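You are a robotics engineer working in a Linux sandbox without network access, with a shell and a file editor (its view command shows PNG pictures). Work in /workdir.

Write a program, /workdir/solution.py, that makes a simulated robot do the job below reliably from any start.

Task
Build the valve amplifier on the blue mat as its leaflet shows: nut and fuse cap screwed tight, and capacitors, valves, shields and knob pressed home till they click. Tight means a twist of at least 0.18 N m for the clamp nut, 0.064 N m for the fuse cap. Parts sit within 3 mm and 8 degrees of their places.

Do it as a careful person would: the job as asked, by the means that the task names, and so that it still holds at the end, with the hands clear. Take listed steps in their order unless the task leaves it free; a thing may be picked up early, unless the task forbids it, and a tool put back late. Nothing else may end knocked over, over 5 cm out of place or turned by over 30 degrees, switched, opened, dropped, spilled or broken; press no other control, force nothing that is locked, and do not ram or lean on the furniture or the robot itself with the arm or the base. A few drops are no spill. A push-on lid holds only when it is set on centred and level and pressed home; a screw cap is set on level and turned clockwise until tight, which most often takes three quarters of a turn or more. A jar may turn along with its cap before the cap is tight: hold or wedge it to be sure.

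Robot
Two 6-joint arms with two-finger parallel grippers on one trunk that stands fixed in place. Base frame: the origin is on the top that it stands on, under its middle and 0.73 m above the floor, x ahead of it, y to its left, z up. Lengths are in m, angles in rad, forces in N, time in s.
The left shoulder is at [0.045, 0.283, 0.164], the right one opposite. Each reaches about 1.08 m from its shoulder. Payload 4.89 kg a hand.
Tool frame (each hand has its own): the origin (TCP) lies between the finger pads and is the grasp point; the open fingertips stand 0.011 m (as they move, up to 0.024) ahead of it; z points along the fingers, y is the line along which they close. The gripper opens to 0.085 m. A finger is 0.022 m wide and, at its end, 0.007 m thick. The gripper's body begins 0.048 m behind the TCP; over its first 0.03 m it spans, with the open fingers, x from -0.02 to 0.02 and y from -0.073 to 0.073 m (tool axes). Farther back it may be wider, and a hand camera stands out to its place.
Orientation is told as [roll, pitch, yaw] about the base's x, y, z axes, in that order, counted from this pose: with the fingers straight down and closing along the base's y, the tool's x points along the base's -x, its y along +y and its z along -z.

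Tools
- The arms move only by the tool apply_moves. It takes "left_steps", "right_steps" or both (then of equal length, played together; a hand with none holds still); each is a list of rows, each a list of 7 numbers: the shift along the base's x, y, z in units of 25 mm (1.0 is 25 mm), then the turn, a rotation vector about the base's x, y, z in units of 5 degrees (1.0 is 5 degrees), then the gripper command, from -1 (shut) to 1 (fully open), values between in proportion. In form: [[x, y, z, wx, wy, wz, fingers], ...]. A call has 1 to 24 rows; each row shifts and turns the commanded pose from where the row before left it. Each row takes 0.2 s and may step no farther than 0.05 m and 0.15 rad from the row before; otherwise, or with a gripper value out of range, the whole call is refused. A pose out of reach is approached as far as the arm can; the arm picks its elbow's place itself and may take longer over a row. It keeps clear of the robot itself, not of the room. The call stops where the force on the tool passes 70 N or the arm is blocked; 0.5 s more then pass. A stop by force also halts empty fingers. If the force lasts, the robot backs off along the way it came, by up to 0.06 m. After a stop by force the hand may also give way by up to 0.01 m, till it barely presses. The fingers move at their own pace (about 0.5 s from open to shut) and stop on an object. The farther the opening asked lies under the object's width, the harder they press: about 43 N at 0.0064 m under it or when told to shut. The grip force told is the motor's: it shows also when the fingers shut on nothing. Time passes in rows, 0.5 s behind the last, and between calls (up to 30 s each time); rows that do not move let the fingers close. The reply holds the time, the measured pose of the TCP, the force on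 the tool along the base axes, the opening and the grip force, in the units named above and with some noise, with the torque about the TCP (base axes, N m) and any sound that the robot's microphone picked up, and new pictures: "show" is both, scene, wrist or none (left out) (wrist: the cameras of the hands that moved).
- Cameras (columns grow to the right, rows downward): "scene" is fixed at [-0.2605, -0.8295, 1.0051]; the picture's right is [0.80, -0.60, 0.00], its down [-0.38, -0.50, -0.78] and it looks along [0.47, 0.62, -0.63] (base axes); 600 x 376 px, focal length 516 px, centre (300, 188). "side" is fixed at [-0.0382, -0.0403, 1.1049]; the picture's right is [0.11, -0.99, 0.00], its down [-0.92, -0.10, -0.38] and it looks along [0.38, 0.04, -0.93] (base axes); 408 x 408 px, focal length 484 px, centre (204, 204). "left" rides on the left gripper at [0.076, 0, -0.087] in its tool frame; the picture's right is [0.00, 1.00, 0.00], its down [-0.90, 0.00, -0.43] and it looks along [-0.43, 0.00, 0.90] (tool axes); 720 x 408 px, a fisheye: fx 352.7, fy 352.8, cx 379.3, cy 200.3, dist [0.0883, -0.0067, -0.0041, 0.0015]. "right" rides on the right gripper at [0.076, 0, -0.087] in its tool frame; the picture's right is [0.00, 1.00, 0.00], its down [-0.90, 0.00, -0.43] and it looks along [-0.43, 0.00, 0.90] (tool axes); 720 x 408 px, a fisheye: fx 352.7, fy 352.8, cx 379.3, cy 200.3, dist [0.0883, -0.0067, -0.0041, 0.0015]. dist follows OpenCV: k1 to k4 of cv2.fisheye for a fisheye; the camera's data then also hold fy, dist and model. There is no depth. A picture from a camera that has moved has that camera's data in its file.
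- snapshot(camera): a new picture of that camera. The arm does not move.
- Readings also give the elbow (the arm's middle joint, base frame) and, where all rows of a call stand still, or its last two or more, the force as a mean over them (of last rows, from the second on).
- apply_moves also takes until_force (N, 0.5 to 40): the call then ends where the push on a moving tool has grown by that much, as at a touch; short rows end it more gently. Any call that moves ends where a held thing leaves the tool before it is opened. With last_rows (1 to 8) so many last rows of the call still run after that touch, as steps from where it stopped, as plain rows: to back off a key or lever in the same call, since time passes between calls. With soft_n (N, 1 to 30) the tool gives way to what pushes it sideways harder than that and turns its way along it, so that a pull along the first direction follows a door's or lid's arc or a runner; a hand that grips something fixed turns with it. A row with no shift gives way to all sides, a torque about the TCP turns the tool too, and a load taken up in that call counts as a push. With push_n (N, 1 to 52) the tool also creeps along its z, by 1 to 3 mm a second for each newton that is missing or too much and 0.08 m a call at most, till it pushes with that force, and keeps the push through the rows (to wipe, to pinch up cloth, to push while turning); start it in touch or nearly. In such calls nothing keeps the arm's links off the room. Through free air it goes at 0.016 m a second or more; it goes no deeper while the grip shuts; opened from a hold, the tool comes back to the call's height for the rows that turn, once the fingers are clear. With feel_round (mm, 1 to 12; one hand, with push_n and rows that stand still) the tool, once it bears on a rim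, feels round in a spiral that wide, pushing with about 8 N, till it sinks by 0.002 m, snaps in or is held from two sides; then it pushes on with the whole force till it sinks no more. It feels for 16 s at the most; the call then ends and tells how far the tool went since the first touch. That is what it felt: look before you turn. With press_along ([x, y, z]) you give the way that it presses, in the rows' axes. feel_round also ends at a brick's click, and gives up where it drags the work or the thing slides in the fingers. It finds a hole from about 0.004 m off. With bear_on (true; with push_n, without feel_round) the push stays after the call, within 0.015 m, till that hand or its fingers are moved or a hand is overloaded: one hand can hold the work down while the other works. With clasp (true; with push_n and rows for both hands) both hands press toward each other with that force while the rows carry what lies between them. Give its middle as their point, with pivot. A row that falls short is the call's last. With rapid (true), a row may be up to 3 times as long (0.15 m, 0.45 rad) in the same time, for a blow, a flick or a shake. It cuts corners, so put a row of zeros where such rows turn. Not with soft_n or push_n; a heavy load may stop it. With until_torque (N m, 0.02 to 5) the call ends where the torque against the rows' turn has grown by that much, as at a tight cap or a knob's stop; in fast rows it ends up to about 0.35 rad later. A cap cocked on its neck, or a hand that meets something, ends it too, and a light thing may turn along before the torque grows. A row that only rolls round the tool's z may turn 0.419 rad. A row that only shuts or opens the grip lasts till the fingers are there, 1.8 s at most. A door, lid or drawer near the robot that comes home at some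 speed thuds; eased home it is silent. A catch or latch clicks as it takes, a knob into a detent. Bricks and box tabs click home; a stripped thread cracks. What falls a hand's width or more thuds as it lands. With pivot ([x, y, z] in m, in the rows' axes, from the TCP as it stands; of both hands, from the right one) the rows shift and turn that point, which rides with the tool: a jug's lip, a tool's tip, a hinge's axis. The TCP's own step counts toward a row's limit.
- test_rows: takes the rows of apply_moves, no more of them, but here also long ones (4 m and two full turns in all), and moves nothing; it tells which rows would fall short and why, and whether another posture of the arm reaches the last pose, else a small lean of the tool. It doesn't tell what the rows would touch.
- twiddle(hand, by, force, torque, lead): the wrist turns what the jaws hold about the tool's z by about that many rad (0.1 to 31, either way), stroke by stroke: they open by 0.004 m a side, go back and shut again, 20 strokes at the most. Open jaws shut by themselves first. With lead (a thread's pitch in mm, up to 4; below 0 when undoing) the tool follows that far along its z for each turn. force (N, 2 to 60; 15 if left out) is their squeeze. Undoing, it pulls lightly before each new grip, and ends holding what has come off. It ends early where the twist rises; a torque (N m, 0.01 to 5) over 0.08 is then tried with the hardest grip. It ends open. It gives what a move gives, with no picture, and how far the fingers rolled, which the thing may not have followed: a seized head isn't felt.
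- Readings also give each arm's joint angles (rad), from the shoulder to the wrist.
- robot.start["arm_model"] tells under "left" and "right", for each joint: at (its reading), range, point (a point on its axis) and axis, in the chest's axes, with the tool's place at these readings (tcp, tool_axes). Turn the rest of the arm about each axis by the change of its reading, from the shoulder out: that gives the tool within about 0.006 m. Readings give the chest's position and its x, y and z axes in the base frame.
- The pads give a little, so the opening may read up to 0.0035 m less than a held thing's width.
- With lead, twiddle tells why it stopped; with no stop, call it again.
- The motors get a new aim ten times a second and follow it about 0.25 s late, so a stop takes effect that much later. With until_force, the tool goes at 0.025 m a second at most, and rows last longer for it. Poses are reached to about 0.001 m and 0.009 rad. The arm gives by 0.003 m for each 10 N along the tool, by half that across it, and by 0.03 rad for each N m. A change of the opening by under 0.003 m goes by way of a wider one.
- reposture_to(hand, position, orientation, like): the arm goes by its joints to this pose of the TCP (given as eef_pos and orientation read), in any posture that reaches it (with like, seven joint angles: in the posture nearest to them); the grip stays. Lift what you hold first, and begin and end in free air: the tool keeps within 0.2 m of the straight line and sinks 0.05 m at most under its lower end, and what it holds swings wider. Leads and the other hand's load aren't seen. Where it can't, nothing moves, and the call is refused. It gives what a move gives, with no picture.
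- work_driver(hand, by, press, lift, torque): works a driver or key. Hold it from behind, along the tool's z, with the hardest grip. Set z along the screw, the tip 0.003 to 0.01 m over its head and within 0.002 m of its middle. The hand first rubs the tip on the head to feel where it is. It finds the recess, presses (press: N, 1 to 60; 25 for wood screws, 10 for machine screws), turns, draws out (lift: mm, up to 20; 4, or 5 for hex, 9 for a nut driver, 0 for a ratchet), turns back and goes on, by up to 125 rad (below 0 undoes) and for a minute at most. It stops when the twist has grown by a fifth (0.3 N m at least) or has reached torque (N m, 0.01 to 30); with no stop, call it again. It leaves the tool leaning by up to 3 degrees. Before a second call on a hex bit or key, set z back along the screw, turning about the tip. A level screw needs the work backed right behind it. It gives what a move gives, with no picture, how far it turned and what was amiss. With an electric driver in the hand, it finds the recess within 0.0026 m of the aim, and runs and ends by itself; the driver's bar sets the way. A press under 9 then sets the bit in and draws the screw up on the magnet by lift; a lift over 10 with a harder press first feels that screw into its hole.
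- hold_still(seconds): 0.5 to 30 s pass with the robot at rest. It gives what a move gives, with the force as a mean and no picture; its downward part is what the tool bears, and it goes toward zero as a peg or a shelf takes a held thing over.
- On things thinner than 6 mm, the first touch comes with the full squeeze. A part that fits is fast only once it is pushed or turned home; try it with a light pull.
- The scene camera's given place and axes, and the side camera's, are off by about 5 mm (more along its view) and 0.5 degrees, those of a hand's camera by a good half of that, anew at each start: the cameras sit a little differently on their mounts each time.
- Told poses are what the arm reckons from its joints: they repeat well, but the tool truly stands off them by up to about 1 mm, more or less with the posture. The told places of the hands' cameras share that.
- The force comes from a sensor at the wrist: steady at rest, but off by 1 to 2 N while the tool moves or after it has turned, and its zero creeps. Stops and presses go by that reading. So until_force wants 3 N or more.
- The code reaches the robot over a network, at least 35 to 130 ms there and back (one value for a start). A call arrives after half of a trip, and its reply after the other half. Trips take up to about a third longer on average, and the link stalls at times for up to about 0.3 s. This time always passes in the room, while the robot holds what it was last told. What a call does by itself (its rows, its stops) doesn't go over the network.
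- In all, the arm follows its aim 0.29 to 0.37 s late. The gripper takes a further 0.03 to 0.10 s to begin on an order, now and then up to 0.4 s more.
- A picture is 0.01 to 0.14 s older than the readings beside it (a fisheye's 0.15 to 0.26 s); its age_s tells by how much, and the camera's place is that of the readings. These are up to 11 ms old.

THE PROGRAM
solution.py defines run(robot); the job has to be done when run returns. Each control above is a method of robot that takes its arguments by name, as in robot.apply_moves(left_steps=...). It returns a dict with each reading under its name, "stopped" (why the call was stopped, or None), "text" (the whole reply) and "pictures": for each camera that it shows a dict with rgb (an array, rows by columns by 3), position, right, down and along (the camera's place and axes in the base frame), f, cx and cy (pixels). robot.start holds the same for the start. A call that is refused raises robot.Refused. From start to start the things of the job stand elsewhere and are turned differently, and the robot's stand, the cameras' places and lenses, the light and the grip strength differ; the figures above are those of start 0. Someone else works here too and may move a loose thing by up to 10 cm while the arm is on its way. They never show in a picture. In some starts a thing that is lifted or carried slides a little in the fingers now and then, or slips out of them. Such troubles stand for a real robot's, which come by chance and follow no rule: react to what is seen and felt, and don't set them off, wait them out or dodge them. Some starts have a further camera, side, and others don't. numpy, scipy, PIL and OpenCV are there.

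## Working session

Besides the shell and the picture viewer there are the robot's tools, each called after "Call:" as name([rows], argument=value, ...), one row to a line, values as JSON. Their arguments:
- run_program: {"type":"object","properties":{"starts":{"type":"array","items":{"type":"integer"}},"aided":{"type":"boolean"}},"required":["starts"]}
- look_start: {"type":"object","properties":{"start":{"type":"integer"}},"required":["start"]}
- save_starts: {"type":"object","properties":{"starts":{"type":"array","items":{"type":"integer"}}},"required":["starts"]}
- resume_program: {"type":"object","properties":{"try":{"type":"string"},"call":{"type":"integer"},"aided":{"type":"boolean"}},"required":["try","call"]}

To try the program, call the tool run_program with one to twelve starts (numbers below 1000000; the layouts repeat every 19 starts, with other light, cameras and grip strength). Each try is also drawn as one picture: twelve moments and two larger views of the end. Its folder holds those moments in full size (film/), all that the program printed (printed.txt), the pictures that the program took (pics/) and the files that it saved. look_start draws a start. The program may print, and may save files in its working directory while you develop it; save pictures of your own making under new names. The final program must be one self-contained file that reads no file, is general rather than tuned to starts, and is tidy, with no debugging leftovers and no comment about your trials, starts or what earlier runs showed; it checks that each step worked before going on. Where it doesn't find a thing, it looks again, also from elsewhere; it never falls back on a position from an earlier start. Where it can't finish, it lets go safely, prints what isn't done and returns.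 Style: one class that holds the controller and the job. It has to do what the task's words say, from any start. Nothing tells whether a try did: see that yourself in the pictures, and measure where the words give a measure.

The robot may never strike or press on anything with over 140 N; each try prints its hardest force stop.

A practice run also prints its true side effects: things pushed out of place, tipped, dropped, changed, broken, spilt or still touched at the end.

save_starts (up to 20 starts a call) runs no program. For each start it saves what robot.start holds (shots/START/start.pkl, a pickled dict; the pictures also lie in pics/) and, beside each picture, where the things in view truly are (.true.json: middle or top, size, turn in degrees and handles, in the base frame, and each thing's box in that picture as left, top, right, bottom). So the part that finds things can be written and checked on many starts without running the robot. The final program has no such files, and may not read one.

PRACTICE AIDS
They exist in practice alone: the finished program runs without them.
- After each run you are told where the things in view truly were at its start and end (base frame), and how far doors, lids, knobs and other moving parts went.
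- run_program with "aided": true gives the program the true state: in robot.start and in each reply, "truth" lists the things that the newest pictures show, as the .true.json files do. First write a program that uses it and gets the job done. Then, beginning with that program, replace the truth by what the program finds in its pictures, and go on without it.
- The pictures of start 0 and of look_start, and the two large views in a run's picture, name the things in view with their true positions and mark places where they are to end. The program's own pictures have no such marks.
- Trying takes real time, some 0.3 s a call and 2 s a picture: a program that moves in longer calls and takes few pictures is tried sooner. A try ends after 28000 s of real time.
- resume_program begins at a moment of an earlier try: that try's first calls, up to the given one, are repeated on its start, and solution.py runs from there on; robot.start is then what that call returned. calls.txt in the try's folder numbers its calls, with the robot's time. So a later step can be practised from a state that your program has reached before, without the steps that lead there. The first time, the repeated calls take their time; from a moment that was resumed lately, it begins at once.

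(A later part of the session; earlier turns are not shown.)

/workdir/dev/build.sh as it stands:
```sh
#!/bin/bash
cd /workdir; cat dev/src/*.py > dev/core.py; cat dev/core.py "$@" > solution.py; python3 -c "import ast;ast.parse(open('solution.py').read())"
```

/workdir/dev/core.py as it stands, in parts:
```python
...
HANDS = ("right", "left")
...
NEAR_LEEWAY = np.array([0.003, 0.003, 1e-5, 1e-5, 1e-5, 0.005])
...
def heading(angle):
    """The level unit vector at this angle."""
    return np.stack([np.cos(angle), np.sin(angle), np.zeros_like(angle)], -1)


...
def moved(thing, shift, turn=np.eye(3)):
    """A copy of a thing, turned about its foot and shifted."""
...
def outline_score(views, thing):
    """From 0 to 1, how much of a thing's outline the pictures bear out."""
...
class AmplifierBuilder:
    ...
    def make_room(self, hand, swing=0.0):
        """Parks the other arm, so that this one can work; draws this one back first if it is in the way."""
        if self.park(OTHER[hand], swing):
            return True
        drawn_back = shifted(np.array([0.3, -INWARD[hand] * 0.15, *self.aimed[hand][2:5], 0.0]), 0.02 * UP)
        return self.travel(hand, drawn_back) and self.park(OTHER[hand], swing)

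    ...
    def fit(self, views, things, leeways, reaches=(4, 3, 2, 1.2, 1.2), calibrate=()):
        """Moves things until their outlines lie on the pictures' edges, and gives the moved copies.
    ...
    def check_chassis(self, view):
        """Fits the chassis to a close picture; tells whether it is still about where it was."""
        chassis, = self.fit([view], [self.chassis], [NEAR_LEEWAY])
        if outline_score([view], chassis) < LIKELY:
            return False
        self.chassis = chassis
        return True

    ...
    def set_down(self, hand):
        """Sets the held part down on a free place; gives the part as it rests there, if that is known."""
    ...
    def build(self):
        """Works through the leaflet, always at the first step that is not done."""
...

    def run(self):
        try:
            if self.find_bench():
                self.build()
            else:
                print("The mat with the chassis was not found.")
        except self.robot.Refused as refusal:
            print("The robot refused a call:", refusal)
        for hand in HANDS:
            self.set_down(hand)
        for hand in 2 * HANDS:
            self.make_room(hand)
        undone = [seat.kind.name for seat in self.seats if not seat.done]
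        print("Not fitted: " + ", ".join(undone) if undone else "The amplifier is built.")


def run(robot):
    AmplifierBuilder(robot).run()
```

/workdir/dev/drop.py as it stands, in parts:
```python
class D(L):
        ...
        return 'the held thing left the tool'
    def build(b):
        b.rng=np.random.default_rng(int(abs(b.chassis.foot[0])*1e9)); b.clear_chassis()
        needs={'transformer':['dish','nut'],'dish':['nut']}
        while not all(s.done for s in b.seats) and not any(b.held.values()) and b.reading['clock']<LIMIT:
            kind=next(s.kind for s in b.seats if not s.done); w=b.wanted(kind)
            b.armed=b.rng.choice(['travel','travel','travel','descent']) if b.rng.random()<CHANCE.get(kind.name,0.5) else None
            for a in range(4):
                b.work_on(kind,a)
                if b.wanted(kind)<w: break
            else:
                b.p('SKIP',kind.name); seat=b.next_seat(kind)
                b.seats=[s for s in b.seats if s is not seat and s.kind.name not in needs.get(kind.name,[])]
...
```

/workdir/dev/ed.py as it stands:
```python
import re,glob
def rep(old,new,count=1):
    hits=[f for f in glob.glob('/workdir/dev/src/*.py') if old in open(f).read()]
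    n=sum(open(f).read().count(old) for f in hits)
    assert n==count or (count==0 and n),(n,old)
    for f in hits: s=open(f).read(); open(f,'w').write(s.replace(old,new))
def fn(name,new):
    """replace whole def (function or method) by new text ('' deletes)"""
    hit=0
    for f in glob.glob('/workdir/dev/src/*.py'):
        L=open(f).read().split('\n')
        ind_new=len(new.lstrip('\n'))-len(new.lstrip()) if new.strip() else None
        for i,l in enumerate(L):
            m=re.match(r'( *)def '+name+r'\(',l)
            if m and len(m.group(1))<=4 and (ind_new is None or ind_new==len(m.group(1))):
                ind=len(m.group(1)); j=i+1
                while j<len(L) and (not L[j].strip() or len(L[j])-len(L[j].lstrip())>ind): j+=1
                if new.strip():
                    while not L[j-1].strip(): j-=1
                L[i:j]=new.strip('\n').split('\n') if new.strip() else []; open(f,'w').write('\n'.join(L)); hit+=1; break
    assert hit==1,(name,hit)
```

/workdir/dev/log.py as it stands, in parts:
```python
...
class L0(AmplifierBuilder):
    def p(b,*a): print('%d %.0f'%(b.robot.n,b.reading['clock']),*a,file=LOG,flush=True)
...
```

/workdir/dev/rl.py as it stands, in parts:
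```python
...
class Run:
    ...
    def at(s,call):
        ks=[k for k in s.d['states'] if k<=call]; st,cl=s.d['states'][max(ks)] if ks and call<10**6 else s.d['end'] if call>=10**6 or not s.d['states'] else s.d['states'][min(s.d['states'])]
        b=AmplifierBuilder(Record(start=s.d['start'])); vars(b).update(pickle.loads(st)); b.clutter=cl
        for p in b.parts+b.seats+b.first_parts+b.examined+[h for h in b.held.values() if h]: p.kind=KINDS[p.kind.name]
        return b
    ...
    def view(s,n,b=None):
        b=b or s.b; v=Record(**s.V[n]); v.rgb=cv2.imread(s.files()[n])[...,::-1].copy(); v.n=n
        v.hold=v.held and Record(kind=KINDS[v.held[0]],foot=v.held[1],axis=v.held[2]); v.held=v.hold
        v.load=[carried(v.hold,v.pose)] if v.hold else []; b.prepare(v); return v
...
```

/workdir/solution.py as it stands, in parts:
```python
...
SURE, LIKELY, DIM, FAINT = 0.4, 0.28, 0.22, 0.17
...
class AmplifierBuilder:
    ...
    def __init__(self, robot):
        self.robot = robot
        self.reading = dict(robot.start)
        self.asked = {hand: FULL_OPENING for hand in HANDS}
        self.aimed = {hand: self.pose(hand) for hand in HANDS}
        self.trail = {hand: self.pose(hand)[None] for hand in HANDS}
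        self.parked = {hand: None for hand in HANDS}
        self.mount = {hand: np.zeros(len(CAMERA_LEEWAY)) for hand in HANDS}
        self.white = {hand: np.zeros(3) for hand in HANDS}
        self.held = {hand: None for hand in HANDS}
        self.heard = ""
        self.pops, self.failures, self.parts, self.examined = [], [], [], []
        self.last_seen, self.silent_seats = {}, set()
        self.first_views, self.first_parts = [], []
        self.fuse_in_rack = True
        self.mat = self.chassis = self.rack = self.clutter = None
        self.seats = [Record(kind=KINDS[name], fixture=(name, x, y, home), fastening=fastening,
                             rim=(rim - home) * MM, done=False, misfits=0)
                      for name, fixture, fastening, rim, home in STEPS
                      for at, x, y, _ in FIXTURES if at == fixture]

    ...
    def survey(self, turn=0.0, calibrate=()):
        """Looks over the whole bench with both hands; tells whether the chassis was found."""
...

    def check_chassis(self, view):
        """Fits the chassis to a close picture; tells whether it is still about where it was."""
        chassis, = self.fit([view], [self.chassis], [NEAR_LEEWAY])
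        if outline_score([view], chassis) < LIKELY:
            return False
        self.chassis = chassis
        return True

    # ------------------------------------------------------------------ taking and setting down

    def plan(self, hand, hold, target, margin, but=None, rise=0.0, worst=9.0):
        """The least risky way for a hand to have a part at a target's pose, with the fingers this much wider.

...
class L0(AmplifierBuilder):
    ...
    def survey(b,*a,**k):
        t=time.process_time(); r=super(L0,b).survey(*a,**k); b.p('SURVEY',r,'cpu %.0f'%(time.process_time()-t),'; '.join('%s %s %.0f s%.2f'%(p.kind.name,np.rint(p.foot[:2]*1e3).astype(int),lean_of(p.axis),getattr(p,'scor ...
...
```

```bash
cd /workdir; cat dev/src/05_models.py dev/src/20_vision.py
```

```text
# Paints: mean and spread of warmth, of purple against green, and of lightness; all against the bench's.
PAINTS = {
    "mat": ((-0.35, -0.02, -0.3), (0.11, 0.15, 0.7)),
    "wood": ((0.25, 0.1, -0.45), (0.09, 0.15, 0.6)),
    "white": ((0.01, -0.01, 0.5), (0.06, 0.06, 0.3)),
    "copper": ((0.52, 0.1, -1.05), (0.26, 0.2, 0.5)),
    "orange": ((0.52, 0.03, -0.6), (0.26, 0.24, 0.55)),
    "red": ((0.22, 0.68, -1.0), (0.22, 0.2, 0.5)),
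    "brass": ((0.15, -0.37, -0.8), (0.25, 0.13, 0.7)),
    "cream": ((0.08, -0.09, -0.3), (0.11, 0.08, 0.55)),
    "ceramic": ((-0.03, -0.01, 0.0), (0.08, 0.06, 0.5)),
    "brown": ((0.0, 0.15, -1.3), (0.2, 0.1, 0.5)),
    "black": ((-0.1, 0.03, -1.5), (0.15, 0.08, 0.4)),
    "grey": ((-0.04, 0.02, -0.55), (0.06, 0.06, 0.4)),
    "steel": ((-0.05, 0.03, -0.3), (0.07, 0.06, 0.7)),
    "chrome": ((-0.08, 0.02, -0.4), (0.2, 0.15, 1.2)),
}

# Round things as stacks of tubes: outer radius, inner radius, from, to (all in mm), paint.
# Glass hides nothing; an inner radius below zero makes a dome.
SHAPES = {
    "transformer": [(28, 8.3, 3.5, 24.5, "copper"), (24.5, 11, 24.5, 28, "copper")],
    "dish": [(23, 20.5, 0, 9, "steel"), (20.5, 3.3, 0, 3, "steel")],
    "nut": [(7, 3, 0, 8.3, "black"), (13.5, 3, 8.3, 20, "black")],
    "fuse": [(3.1, 0, 0, 6, "chrome"), (3.1, 0, 6, 26, "ceramic"), (3.1, 0, 26, 32, "chrome")],
    "fuse cap": [(10.4, 7, 0, 12, "orange"), (10.4, 0, 12, 25, "orange")],
    "capacitor": [(12.4, 0, 0, 30, "red"), (12.4, 0, 30, 33, "steel"), (12.4, 10, 33, 42, "red"),
                  (10, 0, 33, 42, "steel")],
    "small valve": [(10.3, 0, 6, 9.3, "brown"), (10.2, 0, 9.3, 42, "glass"), (9, 0, 14, 15, "steel"),
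                    (5.5, 0, 15, 36, "grey"), (10, -1, 42, 51, "steel")],
    "shield": [(13.9, 11.5, 0, 44, "brass")],
    "large valve": [(14.4, 0, 6, 23.5, "brown"), (14.2, 0, 23.5, 63, "glass"), (12.8, 0, 28, 29, "steel"),
                    (7.8, 0, 29, 58, "grey"), (14, -1, 63, 74, "steel")],
    "knob": [(14, 3.2, 0, 12, "cream"), (14, 0, 12, 17, "cream")],
    "post": [(7.6, 0, 0, 18, "black"), (3, 0, 18, 41.5, "steel")],
    "fuse holder": [(6.6, 3.7, 0, 17.3, "black")],
    "clip": [(15.7, 12.8, 0, 10, "steel")],
    "small socket": [(11.2, 6.8, 0, 7, "cream")],
    "large socket": [(16.2, 10.2, 0, 7, "cream")],
    "shaft": [(5, 0, 0, 3.5, "steel"), (3, 0, 3.5, 14.5, "steel")],
}
EITHER_WAY_UP = ("transformer", "fuse")
ENDS_ALIKE = ("dish", "fuse cap", "shield", "knob")

# The chassis in its own frame, whose origin lies under its middle. Fixtures are in mm from the plate's middle.
CHASSIS_HALF = np.array([0.141, 0.066])
PLATE_HALF = np.array([0.1288, 0.064])
PLATE_TOP, CHEEK_TOP = 0.045, 0.046
FIXTURES = [("post", 12, 30, 0), ("fuse holder", 100, 35, 0), ("clip", -110, 38, 0), ("clip", -62, 38, 0),
            ("small socket", -50, -33, 0), ("small socket", 50, -33, 0),
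            ("large socket", -106, -33, 0), ("large socket", 106, -33, 0), ("shaft", 0, -40, 0)]

# The rack in its own frame. Its holes are place and radius in mm; the fuse comes in the first.
RACK_HALF = np.array([0.1415, 0.02])
RACK_TOP, RACK_FLOOR = 0.011, 0.004
RACK_HOLES = [(-119.6, 3.7), (-64.6, 7.2), (-9.5, 7.2), (50.7, 10.6), (116.3, 10.6)]

# The leaflet's steps. Each names a part, its fixture and how it is fastened, and tells in mm how high
# the part's foot is over the plate where it meets a rim and where it is home.
STEPS = [("transformer", "post", "rest", 18, 0),
         ("dish", "post", "rest", 42, 28),
         ("nut", "post", "screw", 42, 31),
         ("fuse", "fuse holder", "rest", 17, 0),
         ("fuse cap", "fuse holder", "screw", 17, 10.3),
         ("capacitor", "clip", "click", 10, 0),
         ("small valve", "small socket", "click", 7, 0),
         ("shield", "small socket", "click", 7, 0),
         ("large valve", "large socket", "click", 7, 0),
         ("knob", "shaft", "click", 15, 3)]

# Twists in N m: the least that will do where the fingers slip, and the one aimed at. Both are more than tight.
THREADS = {"nut": Record(length=0.006, twists=(0.2, 0.28)), "fuse cap": Record(length=0.003, twists=(0.09, 0.13))}
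THREAD_PITCH = 0.001
STROKE_ROLL = 1.6

# Heights in mm at which parts may be gripped; the first is the one for fitting them.
GRIP_HEIGHTS = {"transformer": (11, 17), "dish": (6, 8, 3), "nut": (12.5, 16, 10.5), "fuse": (25, 16),
                "fuse cap": (15, 19, 10), "capacitor": (23, 33), "small valve": (24, 36), "shield": (25, 35),
                "large valve": (40, 55, 16), "knob": (8, 12, 5)}
# Points of the pads that may do the gripping: mm aside from their middle and behind their tips.
PAD_POINTS = [(0, 3), (-3.5, 3), (3.5, 3), (-7, 3), (7, 3), (-9.5, 1.5), (9.5, 1.5)]

# Likely errors of place and turn before a fit.
CAMERA_LEEWAY = np.array([0.002, 0.002, 0.003, 0.004, 0.004, 0.004, 0.5, 0.5, 0.001, 0.001])
SWAY_LEEWAY = np.array([0.0005, 0.0005, 0.0005, 0.002, 0.002, 0.002])
FLAT_LEEWAY = np.array([0.01, 0.01, 1e-5, 1e-5, 1e-5, 0.05])
TIPPED_LEEWAY = np.array([0.01, 0.01, 0.001, 0.02, 0.02, 0.05])
NEAR_LEEWAY = np.array([0.003, 0.003, 1e-5, 1e-5, 1e-5, 0.005])

# Scores from which a thing counts as seen: anywhere, where it is looked for, close by and from afar where it was.
SURE, LIKELY, DIM, FAINT = 0.4, 0.28, 0.22, 0.17
# The share of those that is asked of parts whose edges are pale or soft.
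FAINTNESS = {"fuse": 0.68, "transformer": 0.75}

# Degrees from the upright at which loose parts are looked for.
TILTS = (0, 40, 90, 180)
FINE_TILTS = (0, 20, 40, 55, 68, 80, 90, 100, 115, 135, 160, 180)

# What the hands look at to survey the bench: x and y from the mat's middle, and the yaw.
SURVEY = {"left": [(-0.03, 0.33, -1.6), (-0.05, 0.12, -1.6), (-0.05, -0.1, -1.6), (0.06, 0.1, 0.0), (0.0, 0.32, 1.1)],
          "right": [(0.06, -0.15, 0.0), (-0.05, -0.29, 1.6), (-0.07, -0.06, 1.6), (-0.07, 0.2, 1.6),
                    (-0.24, 0.12, 2.7), (-0.24, -0.15, 3.6)]}


def round_kind(name):
    """A round thing's size, and the points by which it is known in a picture.

    Points are [toward the camera, sideways, along the axis]. For each slant of
    the line of sight, a table tells which of them the thing itself hides.
    """
    tubes = SHAPES[name]

    def paint_at(points):
        out, z = np.hypot(points[..., 0], points[..., 1]), points[..., 2]
        found = np.full(z.shape, -1)
        for outer, inner, low, high, paint in tubes:
            bulge = np.sqrt(np.clip(1 - ((z - low) / (high - low)) ** 2, 0, 1)) if inner < 0 else 1
            if paint != "glass":
                found[(out < outer * bulge) & (out >= inner) & (z >= low) & (z < high)] = list(PAINTS).index(paint)
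        return found

    def seen(points):
        slants = np.linspace(0, np.pi, 37)
        sight = np.stack([np.sin(slants), 0 * slants, np.cos(slants)], -1)
        line = np.arange(0.8, 60, 0.8)[:, None, None, None] * sight[:, None] + np.array(points)
        return (paint_at(line) >= 0).sum(0) < 1

    edges, spots, domes = [], [], []
    rings = {(r, z): 0.35 if high - low < 2 else 1.0 for outer, inner, low, high, paint in tubes
             if inner >= 0 and paint != "glass" for r in (outer, inner) for z in (low, high) if r > 0}
    for (r, z), weight in sorted(rings.items()):
        a, b, c, d = paint_at(np.array([[r + dr, 0, z + dz] for dr in (-0.2, 0.2) for dz in (-0.2, 0.2)]))
        if (a, b) != (c, d) and (a, c) != (b, d):
            count = 2 * int(np.clip(r, 5, 14))
            for out in heading((np.arange(count) + 0.5) * 2 * np.pi / count):
                edges.append((r * out + z * UP, np.cross(UP, out) * weight * 2 * np.pi * r / count))
    for outer, inner, low, high, paint in tubes:
        if inner < 0:
            domes.append((outer * MM, low * MM, (high - low) * MM))
            spots.append((0, 0, high - 0.2))
            continue
        count = int(np.ceil((high - low) / 4.5))
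        for z in low + (np.arange(count) + 0.5) * (high - low) / count:
            edges += [((0, side * outer, z), (high - low) / count * UP) for side in (-1, 1)]
        if paint != "glass":
            count = max(round((high - low) / 9), paint == "brown")
            spots += [(outer - 0.2) * heading(angle) + (low + (k + 0.5) * (high - low) / count) * UP
                      for k in range(count) for angle in (-0.7, 0.0, 0.7)]
            if outer - inner > 3:
                spots += [(outer + inner) / 2 * heading(k * np.pi / 2) + z * UP
                          for k in range(4) for z in (low + 0.2, high - 0.2)]
    points, tangents = np.array(edges, float).swapaxes(0, 1)
    spots = np.array(spots)
    numbers = paint_at(spots)
    paints = np.array(list(PAINTS.values()))[numbers]
    return Record(name=name, radius=max(t[0] for t in tubes) * MM, height=max(t[3] for t in tubes) * MM,
                  wall=max(t[0] + t[1] for t in tubes) / 2 * MM, bore=min(t[1] for t in tubes) * MM,
                  points=points * MM, tangents=tangents * MM, points_seen=seen(points), domes=domes,
                  spots=spots * MM, spots_seen=seen(spots), paint=(paints[:, 0], paints[:, 1]),
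                  by_paint=1.0 * (numbers[:, None] == np.unique(numbers)))


KINDS = {name: round_kind(name) for name in SHAPES}


def facing(kind, feet, axes, camera):
    """Frames (as rows) of round things, turned toward the camera, and the slant of its line of sight."""
    sight = unit(camera - feet - kind.height / 2 * axes)
    sideways = unit(np.cross(axes, sight + 1e-7))
    slant = np.arccos(np.clip((sight * axes).sum(-1), -1, 1))
    return np.stack([np.cross(sideways, axes), sideways, axes], -2), slant


def slant_row(slant):
    return np.rint(slant * 36 / np.pi).astype(int)


def round_outline(kind, feet, axes, camera, stride=1):
    """Edge points and their tangents, for a list of poses. Tangents of hidden points are zero."""
    frames, slant = facing(kind, feet, axes, camera)
    tangents = kind.tangents[::stride] * kind.points_seen[slant_row(slant), ::stride, None]
    points = np.broadcast_to(kind.points[::stride], tangents.shape)
    for radius, low, rise in kind.domes:
        angle = np.linspace(-1.4, 1.4, 9)[::min(stride, 4), None]
        far = unit(np.stack([-np.cos(slant) / rise, 0 * slant, np.sin(slant) / radius], -1))[:, None]
        sideways, scale = np.array([0.0, 1.0, 0.0]), np.array([radius, radius, rise])
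        points = np.concatenate([points, (np.cos(angle) * far + np.sin(angle) * sideways) * scale + low * UP], 1)
        tangents = np.concatenate([tangents, (np.cos(angle) * sideways - np.sin(angle) * far) * scale * 0.35], 1)
    return feet[:, None] + points @ frames, tangents @ frames


def rectangle_outline(low, high, z, step=0.006):
    """Edge points and tangents of a level rectangle."""
    corners = np.array([[*low, z], [high[0], low[1], z], [*high, z], [low[0], high[1], z], [*low, z]])
    knots = np.concatenate([np.linspace(a, b, int(np.linalg.norm(b - a) / step) + 1, endpoint=False)
                            for a, b in zip(corners, corners[1:])] + [corners[:1]])
    return (knots[1:] + knots[:-1]) / 2, np.diff(knots, axis=0)


def circle_outline(middle, radius):
    out = heading(np.arange(16) * np.pi / 8)
    return middle + radius * out, np.cross(UP, out) * radius * np.pi / 8


def mounted(chassis, fixture):
    """A fixture, or a part that is home, as it stands on the chassis."""
    foot = chassis.foot + chassis.axes @ (np.multiply(fixture[1:], MM) + PLATE_TOP * UP)
    return Record(kind=KINDS[fixture[0]], foot=foot, axis=chassis.axes[:, 2])


def uncovered(fixtures):
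    """Those fixtures on which nothing wider has been put since."""
    return [one for k, one in enumerate(fixtures) if not any(
        later[1:3] == one[1:3] and KINDS[later[0]].radius > KINDS[one[0]].radius for later in fixtures[k + 1:])]


def outline(thing, camera):
    """Edge points and tangents of a round part, or of a flat thing with its fixtures."""
    if hasattr(thing, "kind"):
        points, tangents = round_outline(thing.kind, thing.foot[None], thing.axis[None], camera)
        return points[0], tangents[0]
    pieces = [(thing.foot + points @ thing.axes.T, tangents @ thing.axes.T) for points, tangents in thing.edges]
    pieces += [outline(mounted(thing, fixture), camera) for fixture in uncovered(thing.fixtures)]
    return tuple(np.concatenate(column) for column in zip(*pieces))


def moved(thing, shift, turn=np.eye(3)):
    """A copy of a thing, turned about its foot and shifted."""
    other = copy.copy(thing)
    other.foot = thing.foot + shift
    if hasattr(thing, "kind"):
        other.axis = turn @ thing.axis
    else:
        other.axes = turn @ thing.axes
    return other


def box_range(origin, ways, middle, axes, half):
    """How far rays run before they meet a box."""
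    start, way = (origin - middle) @ axes, ways @ axes + 1e-9
    entry = ((-np.sign(way) * half - start) / way).max(-1)
    leave = ((np.sign(way) * half - start) / way).min(-1)
    return np.where((entry < leave) & (entry > 0), entry, 9.0)


def cylinder_range(origin, ways, foot, axis, radius, length):
    """How far rays run before they meet a cylinder."""
    start = origin - foot
    height, climb = start @ axis, ways @ axis + 1e-9
    spread, nearing = 1 + 1e-6 - climb ** 2, climb * height - ways @ start
    root = np.sqrt(np.maximum(nearing ** 2 - spread * (start @ start - height ** 2 - radius ** 2), 0))
    entry = np.maximum((nearing - root) / spread, (length * (climb < 0) - height) / climb)
    leave = np.minimum((nearing + root) / spread, (length * (climb > 0) - height) / climb)
    return np.where((entry < leave) & (entry > 0), entry, 9.0)


def develop(view):
    """Adds to a view its colours, its gradients and how strongly and which way its edges run."""
    smooth = cv2.GaussianBlur(view.rgb.astype(np.float32), None, 0.9)
    red, green, blue = np.moveaxis(np.log(smooth + 6), -1, 0)
    view.tint = packed(np.stack([(red - blue) / 2, red + blue - 2 * green, np.log(smooth.mean(-1) + 6)], -1))
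    channels = smooth @ np.float32([[0.33, 0.35, 0.2], [0.34, -0.35, 0.2], [0.33, 0.0, -0.4]])
    dx, dy = (cv2.Scharr(channels, -1, *order) / 32 for order in ((1, 0), (0, 1)))
    strength = np.sqrt((dx * dx + dy * dy).sum(-1))
    noise = np.percentile(strength, 35) + 0.004 * np.median(smooth)
    view.dx, view.dy = packed(dx / noise), packed(dy / noise)
    twice = np.stack([(dx * dx - dy * dy).sum(-1), 2 * (dx * dy).sum(-1)], -1)
    sharp = twice / (strength ** 2 + (2.5 * noise) ** 2)[..., None]
    scale = float(view.focal[0] * MM / np.clip(view.place[2], 0.15, 0.45))
    view.sharp, view.broad = packed(sharp), packed(cv2.GaussianBlur(sharp, None, 1.4 * scale))
    around = cv2.GaussianBlur(np.dstack([sharp, np.linalg.norm(sharp, axis=-1)]), None, 10 * scale)
    view.busy = packed(around[..., 2] - np.linalg.norm(around[..., :2], axis=-1))


def likeness(view, pixels, paint):
    """From 0 to 1, how much these pixels look like a paint."""
    mean, spread = paint
    return 1 / (1 + 0.12 * (((sample(view.tint, pixels) - view.white - mean) / spread) ** 2).sum(-1)) ** 3


def in_sight(view, points):
    """Pixels of points, and whether the picture shows them."""
    pixels = project(view, points)
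    inside = ((pixels > 3) & (pixels < np.array(view.rgb.shape[1::-1]) - 4)).all(-1)
    return pixels, inside & (np.linalg.norm(points - view.place, axis=-1) < sample(view.depth, pixels / 4) + 0.004)


def paint_map(views, points, paint):
    """How much each point looks like this paint, over the views that show it."""
    total, count = np.zeros(points.shape[:-1]), np.full(points.shape[:-1], 0.2)
    for view in views:
        pixels, shown = in_sight(view, points)
        total += shown * likeness(view, pixels, PAINTS[paint])
        count += shown
    return total / count


def busyness(views, places):
    """How much it looks as though some small thing stood at each of these places."""
    points = places + 0.008 * UP
    total, weight = np.zeros(points.shape[:-1]), np.full(points.shape[:-1], 2.5)
    for view in views:
        pixels, shown = in_sight(view, points)
        share = shown / np.linalg.norm(points - view.place, axis=-1) ** 3
        total += share * sample(view.busy, pixels)
        weight += share
    return total / weight


def traced(view, points, tangents):
    """An outline in a picture: its pixels, its normals, and the length in sight that each point stands for."""
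    pixels, shown = in_sight(view, points)
    run = (project(view, points + 0.1 * tangents) - pixels) * 10
    return pixels, unit(run)[..., ::-1] * [1, -1], np.linalg.norm(run, axis=-1) * shown


def edge_support(field, pixels, normals):
    """From -1 to 1, how well the picture's edges run along an outline at each of its points."""
    values, (nx, ny) = sample(field, pixels), np.moveaxis(normals, -1, 0)
    return values[..., 0] * (nx * nx - ny * ny) + values[..., 1] * 2 * nx * ny


def edge_offsets(view, thing, reach):
    """Finds the picture's edges near a thing's outline, within about this many metres.

    Gives the outline's points, how many pixels each lies off its edge, how that changes
    as the point moves, and how much the match is worth.
    """
    points, tangents = outline(thing, view.place)
    pixels, normals, length = traced(view, points, tangents)
    points, pixels, normals, length = (a[length > 0.5] for a in (points, pixels, normals, length))
    slopes = np.stack([((project(view, points + 1e-4 * e) - pixels) * normals).sum(1) for e in np.eye(3)], 1) * 1e4
    span = np.maximum(reach * np.linalg.norm(slopes, axis=1), 2.0)[:, None]
    steps = np.linspace(-1.3, 1.3, 27) * span
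    line = pixels[:, None] + steps[..., None] * normals[:, None]
    band = line + np.array([-2, 0, 2])[:, None, None, None] * (normals[:, None, ::-1] * [1, -1])
    across = sample(view.dx, band) * normals[:, :1, None] + sample(view.dy, band) * normals[:, 1:, None]
    response = np.linalg.norm(across.mean(0), axis=-1)
    before, at, after = response[:, :-2], response[:, 1:-1], response[:, 2:]
    merit = ((at > before) & (at >= after)) * at ** 2 / (at ** 2 + 9) * np.exp(-(steps[:, 1:-1] / span) ** 2)
    best = np.arange(len(points)), (merit * np.sqrt(at)).argmax(1)
    fine = (after - before)[best] / (2 * (2 * at - before - after)[best] + 1e-6)
    offsets = steps[:, 1:-1][best] + np.clip(fine, -1, 1) * 0.1 * span[:, 0]
    return Record(points=points, pixels=pixels, normals=normals, offsets=offsets, slopes=slopes,
                  worth=merit[best] * np.minimum(length / 6, 1), span=span[:, 0])


def camera_slopes(view, match):
    """How matched points shift along their normals with each of the camera's errors."""
    from_centre = match.pixels - view.centre
    zoom = (from_centre * match.normals).sum(1)
    return np.column_stack([-match.slopes @ view.axes, -np.cross(match.points - view.place, match.slopes) @ view.axes,
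                            match.normals, zoom, zoom * ((from_centre / view.focal) ** 2).sum(1)])


def outline_score(views, thing):
    """From 0 to 1, how much of a thing's outline the pictures bear out."""
    total = weight = 0.0
    for view in views:
        pixels, normals, length = traced(view, *outline(thing, view.place))
        total += (edge_support(view.sharp, pixels, normals) * length).sum()
        weight += length.sum()
    return total / (weight + 30)


def surplus(view, part, share):
    """How many pixels of a part's outline a picture bears out, beyond this share of those in sight."""
    pixels, normals, length = traced(view, *outline(part, view.place))
    return ((edge_support(view.sharp, pixels, normals) - share) * length).sum()


def is_gone(view, part):
    """Whether a picture shows a part's place, and next to nothing of the part."""
    return surplus(view, part, 0.07) < -5


def end_evidence(views, part):
    """How well a part is borne out by those pictures that show one of its ends."""
    return sum(surplus(view, part, 0.2) for view in views if abs(unit(view.place - middle_of(part)) @ part.axis) > 0.42)


def upended(part):
    return Record(kind=part.kind, foot=part.foot + part.kind.height * part.axis, axis=-part.axis)


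def resemblance(views, kind, feet, axes, field="sharp", stride=1):
    """From 0 to 1, how well the pictures bear out a part's outline and colours at each of its poses.

    A part of which only a sliver is in sight cannot score well.
    """
    edge, edge_weight, least_weight = np.zeros((3, len(feet)))
    colour, colour_weight = np.zeros((2, len(feet), kind.by_paint.shape[1]))
    middles = feet + kind.height / 2 * axes
    for view in views:
        distance = np.linalg.norm(middles - view.place, axis=1)
        near = np.flatnonzero((distance < 0.5) & (np.abs(project(view, middles) / view.centre - 1) < 1.1).all(1))
        pixels, normals, length = traced(view, *round_outline(kind, feet[near], axes[near], view.place, stride))
        edge[near] += (edge_support(getattr(view, field), pixels, normals) * length).sum(1) * stride
        edge_weight[near] += length.sum(1) * stride
        least_weight = np.maximum(least_weight, (5 * kind.radius + kind.height) * view.focal[0] / distance)
        frames, slant = facing(kind, feet[near], axes[near], view.place)
        pixels, shown = in_sight(view, feet[near, None] + kind.spots @ frames)
        weight = (shown & kind.spots_seen[slant_row(slant)]) / distance[near, None]
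        colour[near] += (likeness(view, pixels, kind.paint) * weight) @ kind.by_paint
        colour_weight[near] += weight @ kind.by_paint
    worst_paint = ((colour / 0.45 + 1) / (colour_weight + 1)).min(1, initial=1.0)
    return edge / (np.maximum(edge_weight, least_weight) + 30 + 4 * len(views)) * np.sqrt(worst_paint)


def score_of(views, part):
    return resemblance(views, part.kind, part.foot[None], part.axis[None])[0]


def leaning(tilts, count=24):
    """Axes that lean from the upright by these angles in degrees, all round."""
    return np.array([np.sin(tilt) * heading(k * 2 * np.pi / count) + np.cos(tilt) * UP
                     for tilt in np.radians(tilts) for k in range(count if np.sin(tilt) > 0.01 else 1)])


def resting_foot(kind, places, axes):
    """Where the feet of parts are that rest with their middles over these places."""
    upright = np.abs(axes[..., 2:])
    height = upright * kind.height / 2 + np.sqrt(np.maximum(1 - upright ** 2, 0)) * kind.radius
    return places + height * UP - kind.height / 2 * axes


def middle_of(part):
    return part.foot + part.kind.height / 2 * part.axis


def cylinder_of(part):
    return part.foot, part.axis, part.kind.radius, part.kind.height


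def part_gap(points, part):
    return cylinder_gap(points, *cylinder_of(part))


def body_points(part):
    """Points spread through a part's wall."""
    line = part.foot + np.linspace(0.1, 0.9, 5)[:, None, None] * part.kind.height * part.axis
    return (line + all_round(part.axis, 8) * part.kind.wall).reshape(-1, 3)


def share_within(part, other):
    return (part_gap(body_points(part), other) < 0).mean()


def overlap(a, b):
    """Whether two parts would take up the same room."""
    return max(share_within(a, b), share_within(b, a)) > 0.12


def level_distance(a, b):
    return np.linalg.norm((a - b)[..., :2], axis=-1)


def carried(hold, pose):
    """A part that is held so in the tool frame, as it stands in the base frame."""
    axes = tool_axes(pose)
    return Record(kind=hold.kind, foot=pose[:3] + axes @ hold.foot, axis=axes @ hold.axis)


def gripped(part, pose):
    """A part in the tool frame, as the fingers square and centre it."""
    axes = tool_axes(pose)
    axis = part.axis @ axes
    axis = unit(axis * ([0, 1, 0] if abs(axis[1]) > 0.7 else [1, 0, 1]))
    middle = (middle_of(part) - pose[:3]) @ axes * [1, 0, 1]
    return Record(kind=part.kind, foot=middle - part.kind.height / 2 * axis, axis=axis)


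def side_hold(kind, slant=0.0, rank=0, aside=0.0, depth=3.0):
    """A hold on a part's mantle, at a point of the pads that lies so many mm aside and behind their tips."""
    axis = np.array([np.sin(slant), 0.0, -np.cos(slant)])
    point = np.array([aside * MM, 0.0, fingertip(2 * kind.radius) - depth * MM])
    return Record(kind=kind, foot=point - GRIP_HEIGHTS[kind.name][rank] * MM * axis, axis=axis)


def detour_holds(part):
    """Other ways to hold a part, only to set it down elsewhere, with what each costs; the cheapest first.

    A hold costs more if it does not let the part be stood up, and most if it does not let it be laid down either.
    """
    kind, holds = part.kind, []
    spheres = hand_spheres(2 * kind.radius)
    for slant, rank, (aside, depth) in itertools.product(
            np.radians(np.arange(-150, 151, 10)), range(len(GRIP_HEIGHTS[kind.name])), PAD_POINTS):
        lean = abs(abs(slant) - np.arccos(np.clip(part.axis[2], -1, 1)))
        if lean < MOST_LEAN:
            cost = 0.7 * slant ** 2 + 0.3 * lean ** 2 + 0.15 * rank + 0.004 * aside ** 2
            hold = side_hold(kind, slant, rank, aside, depth)
            ups = np.array([hold.axis, np.sign(slant) * np.cross([0, 1, 0], hold.axis)])
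            over_ground = ((spheres[:, :3] - hold.foot) @ ups.T - 1.2 * spheres[:, 3:]).min(0) + [0, kind.radius]
            can_stand, can_lie = (over_ground > 0.0008) & (-ups[:, 2] > np.cos(MOST_LEAN))
            holds.append((cost + (0.0 if can_stand else 2.0 if can_lie else 5.0), hold))
    if abs(part.axis[2]) < 0.2:
        for side, aside in itertools.product((-1, 1), (0, -8, 8)):
            axis, middle = side * np.eye(3)[1], np.array([aside * MM, 0, fingertip(kind.height) - kind.radius / 2])
            holds.append((4.0 + 0.008 * aside ** 2, Record(kind=kind, foot=middle - kind.height / 2 * axis, axis=axis)))
    return sorted(holds, key=lambda option: option[0])
```

```bash
cd /workdir; ls runs/038_start208; sed -n '290,293p;468,470p' runs/038_start208/calls.txt | cut -c1-250; grep -c snap runs/038_start208/calls.txt; df -h /workdir | tail -1
```

```text
calls.txt
film
film.png
log.pkl
log.txt
pics
printed.txt
solution.py
290 854.2 s apply_moves
291 855.3 s apply_moves
292 858.8 s apply_moves
293 862.3 s apply_moves
468 1232.5 s apply_moves
469 1237.9 s apply_moves
470 1238.9 s apply_moves
91
/dev/vda        252G  6.6G   75G   9% /
```

```bash
cd /workdir; grep -H "chassis v.* False" runs/0[23]*/log.txt | cut -c1-150 | head; echo; grep -h "chassis v.* True" runs/03[348]*/log.txt | sed -E 's/.* s([0-9.]+) err.*/\1/' | sort -n | awk '{a[NR]=$1} END{print NR, a[1], a[2], a[3], a[5], a[10], a[int(NR/2)], a[NR]}'; cat dev/w3.py | head -40
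```

```text
342 0.46 0.46 0.46 0.47 0.48 0.62 0.82
from rl import *
import re
def one(run):
    R=Run(run); out=[]; L=open(R.dir+'/log.txt').read().split('\n'); name=None
    for l in L:
        m=re.search(r'PICK ([a-z ]+) \[(.*?)\]',l)
        if m: name,foot=m.group(1),np.array(m.group(2).split(),float)*MM
        m=re.match(r'(\d+) \d+ +locate v \[(.*?)\] moved \[(.*?)\] \d+deg s(\S+)',l)
        if m:
            b=R.at(int(m.group(1))); vs=[R.view(int(n),b) for n in m.group(2).split(',')]
            b.parts=parts_of(vs[-1]); p=min((p for p in b.parts if p.kind.name==name),key=lambda p:np.linalg.norm(p.foot-foot)); b.forget(p)
            r=b.refit(vs,p,True); d=np.linalg.norm(r.foot-foot-np.array(m.group(3).split(),float)*MM)*1e3
            out.append((name,r.score,float(m.group(4)),d,run[-3:]))
    return out
from multiprocessing import Pool
A=sum(Pool(2).map(one,[os.path.basename(d) for d in sorted(glob.glob('/workdir/runs/'+sys.argv[1]))],1),[])
for n in dict.fromkeys(a[0] for a in A):
    S=sorted((a for a in A if a[0]==n),key=lambda a:a[1]); print(n,len(S),'median %.2f'%S[len(S)//2][1],'lowest',' '.join('%.2f(%s)'%(a[1],a[4]) for a in S[:4]),'max shift %.1f'%max(a[3] for a in S))
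print([(a[0],round(float(a[1]),2),a[2],round(float(a[3])),a[4]) for a in A if a[3]>1.5 or a[1]<0.33])
```

```bash
cd /workdir/dev; cat rl.py | head -40; cat > cc.py <<'E'
from rl import *
import re
def one(run):
    R=Run(run); out=[]; rng=np.random.default_rng(1)
    for l in open(R.dir+'/log.txt'):
        m=re.match(r'(\d+) \d+ +chassis v (\d+)',l)
        if not m: continue
        b=R.at(int(m.group(1))); v=R.view(int(m.group(2)),b)
        true,=b.fit([v],[b.chassis],[NEAR_LEEWAY]); s0=outline_score([v],true)
        for k in range(12):
            d=np.exp(rng.uniform(np.log(0.004),np.log(0.1))); a=rng.uniform(0,6.28) if k%2 else np.arctan2(true.axes[1,0],true.axes[0,0])+np.pi/2*rng.integers(4)+rng.normal(0,.05)
            b.chassis=moved(true,d*heading(a)); ok=b.check_chassis(v)
            c,=b.fit([v],[moved(true,d*heading(a))],[NEAR_LEEWAY])
            out.append((d*1e3,np.linalg.norm(c.foot-true.foot)*1e3,outline_score([v],c),s0,k%2,ok))
    return out
from multiprocessing import Pool
A=np.array(sum(Pool(2).map(one,[os.path.basename(d) for d in sorted(glob.glob('/workdir/runs/'+sys.argv[1]))],1),[]))
W=A[A[:,1]>2.5]
print(len(A),len(W),'true min',A[:,3].min())
for anyway in (0,1):
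    w=W[W[:,4]==anyway]
    print('any dir' if anyway else 'along axes',len(w),'accepted',w[:,5].mean(),[(t,round((w[:,2]>t).mean(),3)) for t in (0.28,0.33,0.37,0.4,0.44)])
E
OMP_NUM_THREADS=1 timeout 550 python3 cc.py '038*'
```

```text
from data import *
def rundir(r): return sorted(glob.glob(f'/workdir/runs/{r}' if '_' in str(r) else f'/workdir/runs/*_start{r}'))[-1]
class Run:
    def __init__(s,r):
        s.dir=[d for d in sorted(glob.glob(f'/workdir/runs/{r}' if '_' in str(r) else f'/workdir/runs/*_start{r}')) if os.path.exists(d+'/log.pkl')][-1]; s.d=pickle.load(open(s.dir+'/log.pkl','rb')); s.V=s.d['views']; s.b=s.at(10**6)
    def at(s,call):
        ks=[k for k in s.d['states'] if k<=call]; st,cl=s.d['states'][max(ks)] if ks and call<10**6 else s.d['end'] if call>=10**6 or not s.d['states'] else s.d['states'][min(s.d['states'])]
        b=AmplifierBuilder(Record(start=s.d['start'])); vars(b).update(pickle.loads(st)); b.clutter=cl
        for p in b.parts+b.seats+b.first_parts+b.examined+[h for h in b.held.values() if h]: p.kind=KINDS[p.kind.name]
        return b
    def first(s,b):
        b0=s.at(0); b.first_parts=b0.parts; b.first_views=[s.view(n,b0) for n,v in enumerate(s.V[:20]) if 'survey' in v['tag']][:11]; b0.shade(b.first_views,b0.known())
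    def view(s,n,b=None):
        b=b or s.b; v=Record(**s.V[n]); v.rgb=cv2.imread(s.files()[n])[...,::-1].copy(); v.n=n
        v.hold=v.held and Record(kind=KINDS[v.held[0]],foot=v.held[1],axis=v.held[2]); v.held=v.hold
        v.load=[carried(v.hold,v.pose)] if v.hold else []; b.prepare(v); return v
    def files(s):
        F=sorted((f for f in glob.glob(s.dir+'/pics/*.png') if '/000_' not in f),key=lambda f:int(os.path.basename(f).split('_')[0])); assert len(F)>=len(s.V),(len(F),len(s.V)); return F[len(F)-len(s.V):]
def parts_of(v): return [Record(kind=KINDS[n],foot=f,axis=a) for n,f,a in v.parts]
1392 1360 true min 0.4575515847626983
along axes 694 accepted 0.06484149855907781 [(0.28, np.float64(0.065)), (0.33, np.float64(0.027)), (0.37, np.float64(0.012)), (0.4, np.float64(0.006)), (0.44, np.float64(0.001))]
any dir 666 accepted 0.06156156156156156 [(0.28, np.float64(0.062)), (0.33, np.float64(0.036)), (0.37, np.float64(0.017)), (0.4, np.float64(0.008)), (0.44, np.float64(0.006))]
```

```bash
cd /workdir/dev; python3 - <<'E'
from ed import *
fn('check_chassis','''
    def check_chassis(self, view):
        """Fits the chassis to a close picture; tells whether it is still about where it was.

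        A fainter match will do where a doubt has just led to a new survey.
        """
        chassis, = self.fit([view], [self.chassis], [NEAR_LEEWAY])
        self.chassis_doubted = outline_score([view], chassis) < (LIKELY if self.chassis_doubted else SURE)
        if not self.chassis_doubted:
            self.chassis = chassis
        return not self.chassis_doubted
''')
rep("        self.fuse_in_rack = True\n","        self.fuse_in_rack, self.chassis_doubted = True, False\n")
E
cd /workdir; dev/build.sh; awk 'length>120' solution.py | wc -l; python3 -m pyflakes solution.py 2>&1 | head; grep -n -i -E "\b(trial|start [0-9]|run [0-9]|debug|todo|earlier run)" solution.py; grep -n "print(" solution.py; grep -n "open(" solution.py | grep -v "_open("
```

```text
0
python3.13: No module named pyflakes
1893:                print("The mat with the chassis was not found.")
1895:            print("The robot refused a call:", refusal)
1901:        print("Not fitted: " + ", ".join(undone) if undone else "The amplifier is built.")
```

```bash
cd /workdir; cat > dev/shift.py <<'E'
class L(L0):
    shifted_for=()
    def install(b,h,seat):
        names=(('transformer','nut','capacitor','large valve'),('dish','fuse','fuse cap','shield'))[b.mat.foot[1]>0.1]
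        if seat.kind.name in names and seat.kind.name not in b.shifted_for:
            b.shifted_for+=(seat.kind.name,); k=len(b.shifted_for)
            b.chassis=moved(b.chassis,(0.06,0.008,0.03,0.05)[k-1]*heading(1.3*k)); b.p('SHIFT')
        return super().install(h,seat)
E
dev/build.sh dev/log.py dev/shift.py
```

```text
(no output)
```

Call:
run_program(starts=[180,185], aided=true)

```text
start 180: the program ran to its end; ended at 342 s after 145 calls; force stops 0; side effects: va coil is still touched; picture: runs/039_start180/film.png
truly, at the start (base frame, m): amplifier chassis middle [0.241, -0.005, 0.046], turned -90.0 degrees; ring transformer middle [0.094, 0.258, 0.014], turned 137.0 degrees; clamp dish middle [0.283, 0.21, 0.007], turned -54.0 degrees; cartridge fuse middle [0.381, -0.115, 0.022], turned -90.0 degrees; clamp nut middle [0.337, 0.111, 0.012], turned 107.0 degrees; fuse cap middle [0.469, -0.303, 0.015], turned 132.0 degrees; can capacitor middle [0.274, -0.193, 0.023], turned -40.0 degrees; can capacitor middle [0.086, -0.007, 0.021], turned -18.0 degrees; small valve middle [0.163, -0.207, 0.028], turned -112.0 degrees; small valve middle [0.212, -0.318, 0.012], turned 178.0 degrees; valve shield middle [0.16, -0.292, 0.023], turned 159.0 degrees; valve shield middle [0.139, -0.019, 0.023], turned 88.0 degrees; large valve middle [0.374, -0.172, 0.039], turned 178.0 degrees; large valve middle [0.363, 0.308, 0.037], turned -43.0 degrees; volume knob middle [0.429, -0.23, 0.011], turned 74.0 degrees; amplifier leaflet middle [0.584, 0.023, 0.133], turned -88.0 degrees
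truly, at the end (base frame, m): amplifier chassis middle [0.241, -0.005, 0.046], turned -90.0 degrees; ring transformer middle [0.067, 0.214, 0.114], turned 139.0 degrees; clamp dish middle [0.283, 0.21, 0.007], turned -54.0 degrees; cartridge fuse middle [0.381, -0.115, 0.022], turned -90.0 degrees; clamp nut middle [0.337, 0.111, 0.012], turned 107.0 degrees; fuse cap middle [0.469, -0.303, 0.015], turned 132.0 degrees; can capacitor middle [0.274, -0.193, 0.023], turned -40.0 degrees; can capacitor middle [0.086, -0.007, 0.021], turned -18.0 degrees; small valve middle [0.163, -0.207, 0.028], turned -112.0 degrees; small valve middle [0.212, -0.318, 0.012], turned 178.0 degrees; valve shield middle [0.16, -0.292, 0.023], turned 159.0 degrees; valve shield middle [0.139, -0.019, 0.023], turned 88.0 degrees; large valve middle [0.374, -0.172, 0.039], turned 178.0 degrees; large valve middle [0.363, 0.308, 0.037], turned -43.0 degrees; volume knob middle [0.429, -0.23, 0.011], turned 74.0 degrees
te(),b.clutter); return super(L0,b).work_on(*a)
                                                    ~~~~~~~~~~~~~~~~~~~^^^^
  File "solution.py", line 1851, in work_on
    self.install(hand, self.next_seat(kind))
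    ~~~~~~~~~~~~^^^^^^^^^^^^^^^^^^^^^^^^^^^^
  File "solution.py", line 1988, in install
    names=(('transformer','nut','capacitor','large valve'),('dish','fuse','fuse cap','shield'))[b.mat.foot[1]>0.1]
          ~~~~~~~~~~~~~~~~~~~~~~~~~~~~~~~~~~~~~~~~~~~~~~~~~~~~~~~~~~~~~~~~~~~~~~~~~~~~~~~~~~~~~^^^^^^^^^^^^^^^^^^^
TypeError: tuple indices must be integers or slices, not numpy.bool

cpu 125

start 185: the program ran to its end; ended at 156 s after 75 calls; force stops 0; side effects: va coil is still touched; picture: runs/039_start185/film.png
truly, at the start (base frame, m): amplifier chassis middle [0.291, 0.145, 0.046], turned -90.0 degrees; ring transformer middle [0.269, 0.339, 0.016], turned 6.0 degrees; clamp dish middle [0.122, 0.138, 0.005], turned 160.0 degrees; cartridge fuse middle [0.431, 0.035, 0.022], turned -90.0 degrees; clamp nut middle [0.465, 0.266, 0.012], turned -35.0 degrees; fuse cap middle [0.36, -0.028, 0.015], turned -72.0 degrees; can capacitor middle [0.481, -0.092, 0.023], turned 123.0 degrees; can capacitor middle [0.476, -0.019, 0.023], turned -74.0 degrees; small valve middle [0.482, 0.356, 0.028], turned -92.0 degrees; small valve middle [0.208, -0.101, 0.028], turned 152.0 degrees; valve shield middle [0.376, -0.076, 0.024], turned 154.0 degrees; valve shield middle [0.274, -0.07, 0.024], turned 179.0 degrees; large valve middle [0.304, 0.463, 0.037], turned -39.0 degrees; large valve middle [0.371, 0.323, 0.039], turned 100.0 degrees; volume knob middle [0.106, -0.015, 0.009], turned 138.0 degrees; amplifier leaflet middle [0.62, 0.138, 0.133], turned -90.0 degrees
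truly, at the end (base frame, m): amplifier chassis middle [0.291, 0.145, 0.046], turned -90.0 degrees; ring transformer middle [0.269, 0.338, 0.114], turned 6.0 degrees; clamp dish middle [0.122, 0.138, 0.005], turned 160.0 degrees; cartridge fuse middle [0.431, 0.035, 0.022], turned -90.0 degrees; clamp nut middle [0.465, 0.266, 0.012], turned -35.0 degrees; fuse cap middle [0.36, -0.028, 0.015], turned -72.0 degrees; can capacitor middle [0.481, -0.092, 0.023], turned 123.0 degrees; can capacitor middle [0.476, -0.019, 0.023], turned -74.0 degrees; small valve middle [0.482, 0.356, 0.028], turned -92.0 degrees; small valve middle [0.208, -0.101, 0.028], turned 152.0 degrees; valve shield middle [0.376, -0.076, 0.024], turned 154.0 degrees; valve shield middle [0.274, -0.07, 0.024], turned 179.0 degrees; large valve middle [0.304, 0.463, 0.037], turned -39.0 degrees; large valve middle [0.371, 0.323, 0.039], turned 100.0 degrees; volume knob middle [0.106, -0.015, 0.009], turned 138.0 degrees; amplifier leaflet middle [0.62, 0.138, 0.133], turned -90.0 degrees
te(),b.clutter); return super(L0,b).work_on(*a)
                                                    ~~~~~~~~~~~~~~~~~~~^^^^
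  File "solution.py", line 1851, in work_on
    self.install(hand, self.next_seat(kind))
    ~~~~~~~~~~~~^^^^^^^^^^^^^^^^^^^^^^^^^^^^
  File "solution.py", line 1988, in install
    names=(('transformer','nut','capacitor','large valve'),('dish','fuse','fuse cap','shield'))[b.mat.foot[1]>0.1]
          ~~~~~~~~~~~~~~~~~~~~~~~~~~~~~~~~~~~~~~~~~~~~~~~~~~~~~~~~~~~~~~~~~~~~~~~~~~~~~~~~~~~~~^^^^^^^^^^^^^^^^^^^
TypeError: tuple indices must be integers or slices, not numpy.bool

cpu 48
```

```bash
cd /workdir/dev; python3 - <<'E'
from ed import *
fn('run','''
    def run(self):
        """Does the job. Whatever ends it, the hands are emptied and parked, and what is left to do is told."""
        try:
            if self.find_bench():
                self.build()
            else:
                print("The mat with the chassis was not found.")
        except Exception as error:
            print("The work was broken off:", repr(error))
        for hand in HANDS:
            self.set_down(hand)
        for hand in 2 * HANDS:
            self.make_room(hand)
        undone = [seat.kind.name for seat in self.seats if not seat.done]
        print("Not fitted: " + ", ".join(undone) if undone else "The amplifier is built.")
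''')
s=open('log.py').read()
s=s.replace("L=L0\n","""    def build(b):
        try: return super(L0,b).build()
        except Exception: b.p('CRASH',traceback.format_exc()); raise
    def find_bench(b):
        try: return super(L0,b).find_bench()
        except Exception: b.p('CRASH',traceback.format_exc()); raise
L=L0
""")
open('log.py','w').write(s)
E
cd /workdir; sed -i 's/\[b.mat.foot\[1\]>0.1\]/[int(b.mat.foot[1]>0.1)]/' dev/shift.py; dev/build.sh dev/log.py dev/shift.py; tail -28 dev/core.py
```

```text
        attempts = dict.fromkeys(KINDS, 0)
        while not all(seat.done for seat in self.seats) and not any(self.held.values()):
            kind = next(seat.kind for seat in self.seats if not seat.done)
            if attempts[kind.name] > 6:
                return
            wanted = self.wanted(kind)
            self.work_on(kind, attempts[kind.name])
            attempts[kind.name] += self.wanted(kind) >= wanted

    def run(self):
        """Does the job. Whatever ends it, the hands are emptied and parked, and what is left to do is told."""
        try:
            if self.find_bench():
                self.build()
            else:
                print("The mat with the chassis was not found.")
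        except Exception as error:
            print("The work was broken off:", repr(error))
        for hand in HANDS:
            self.set_down(hand)
        for hand in 2 * HANDS:
            self.make_room(hand)
        undone = [seat.kind.name for seat in self.seats if not seat.done]
        print("Not fitted: " + ", ".join(undone) if undone else "The amplifier is built.")


def run(robot):
    AmplifierBuilder(robot).run()
```

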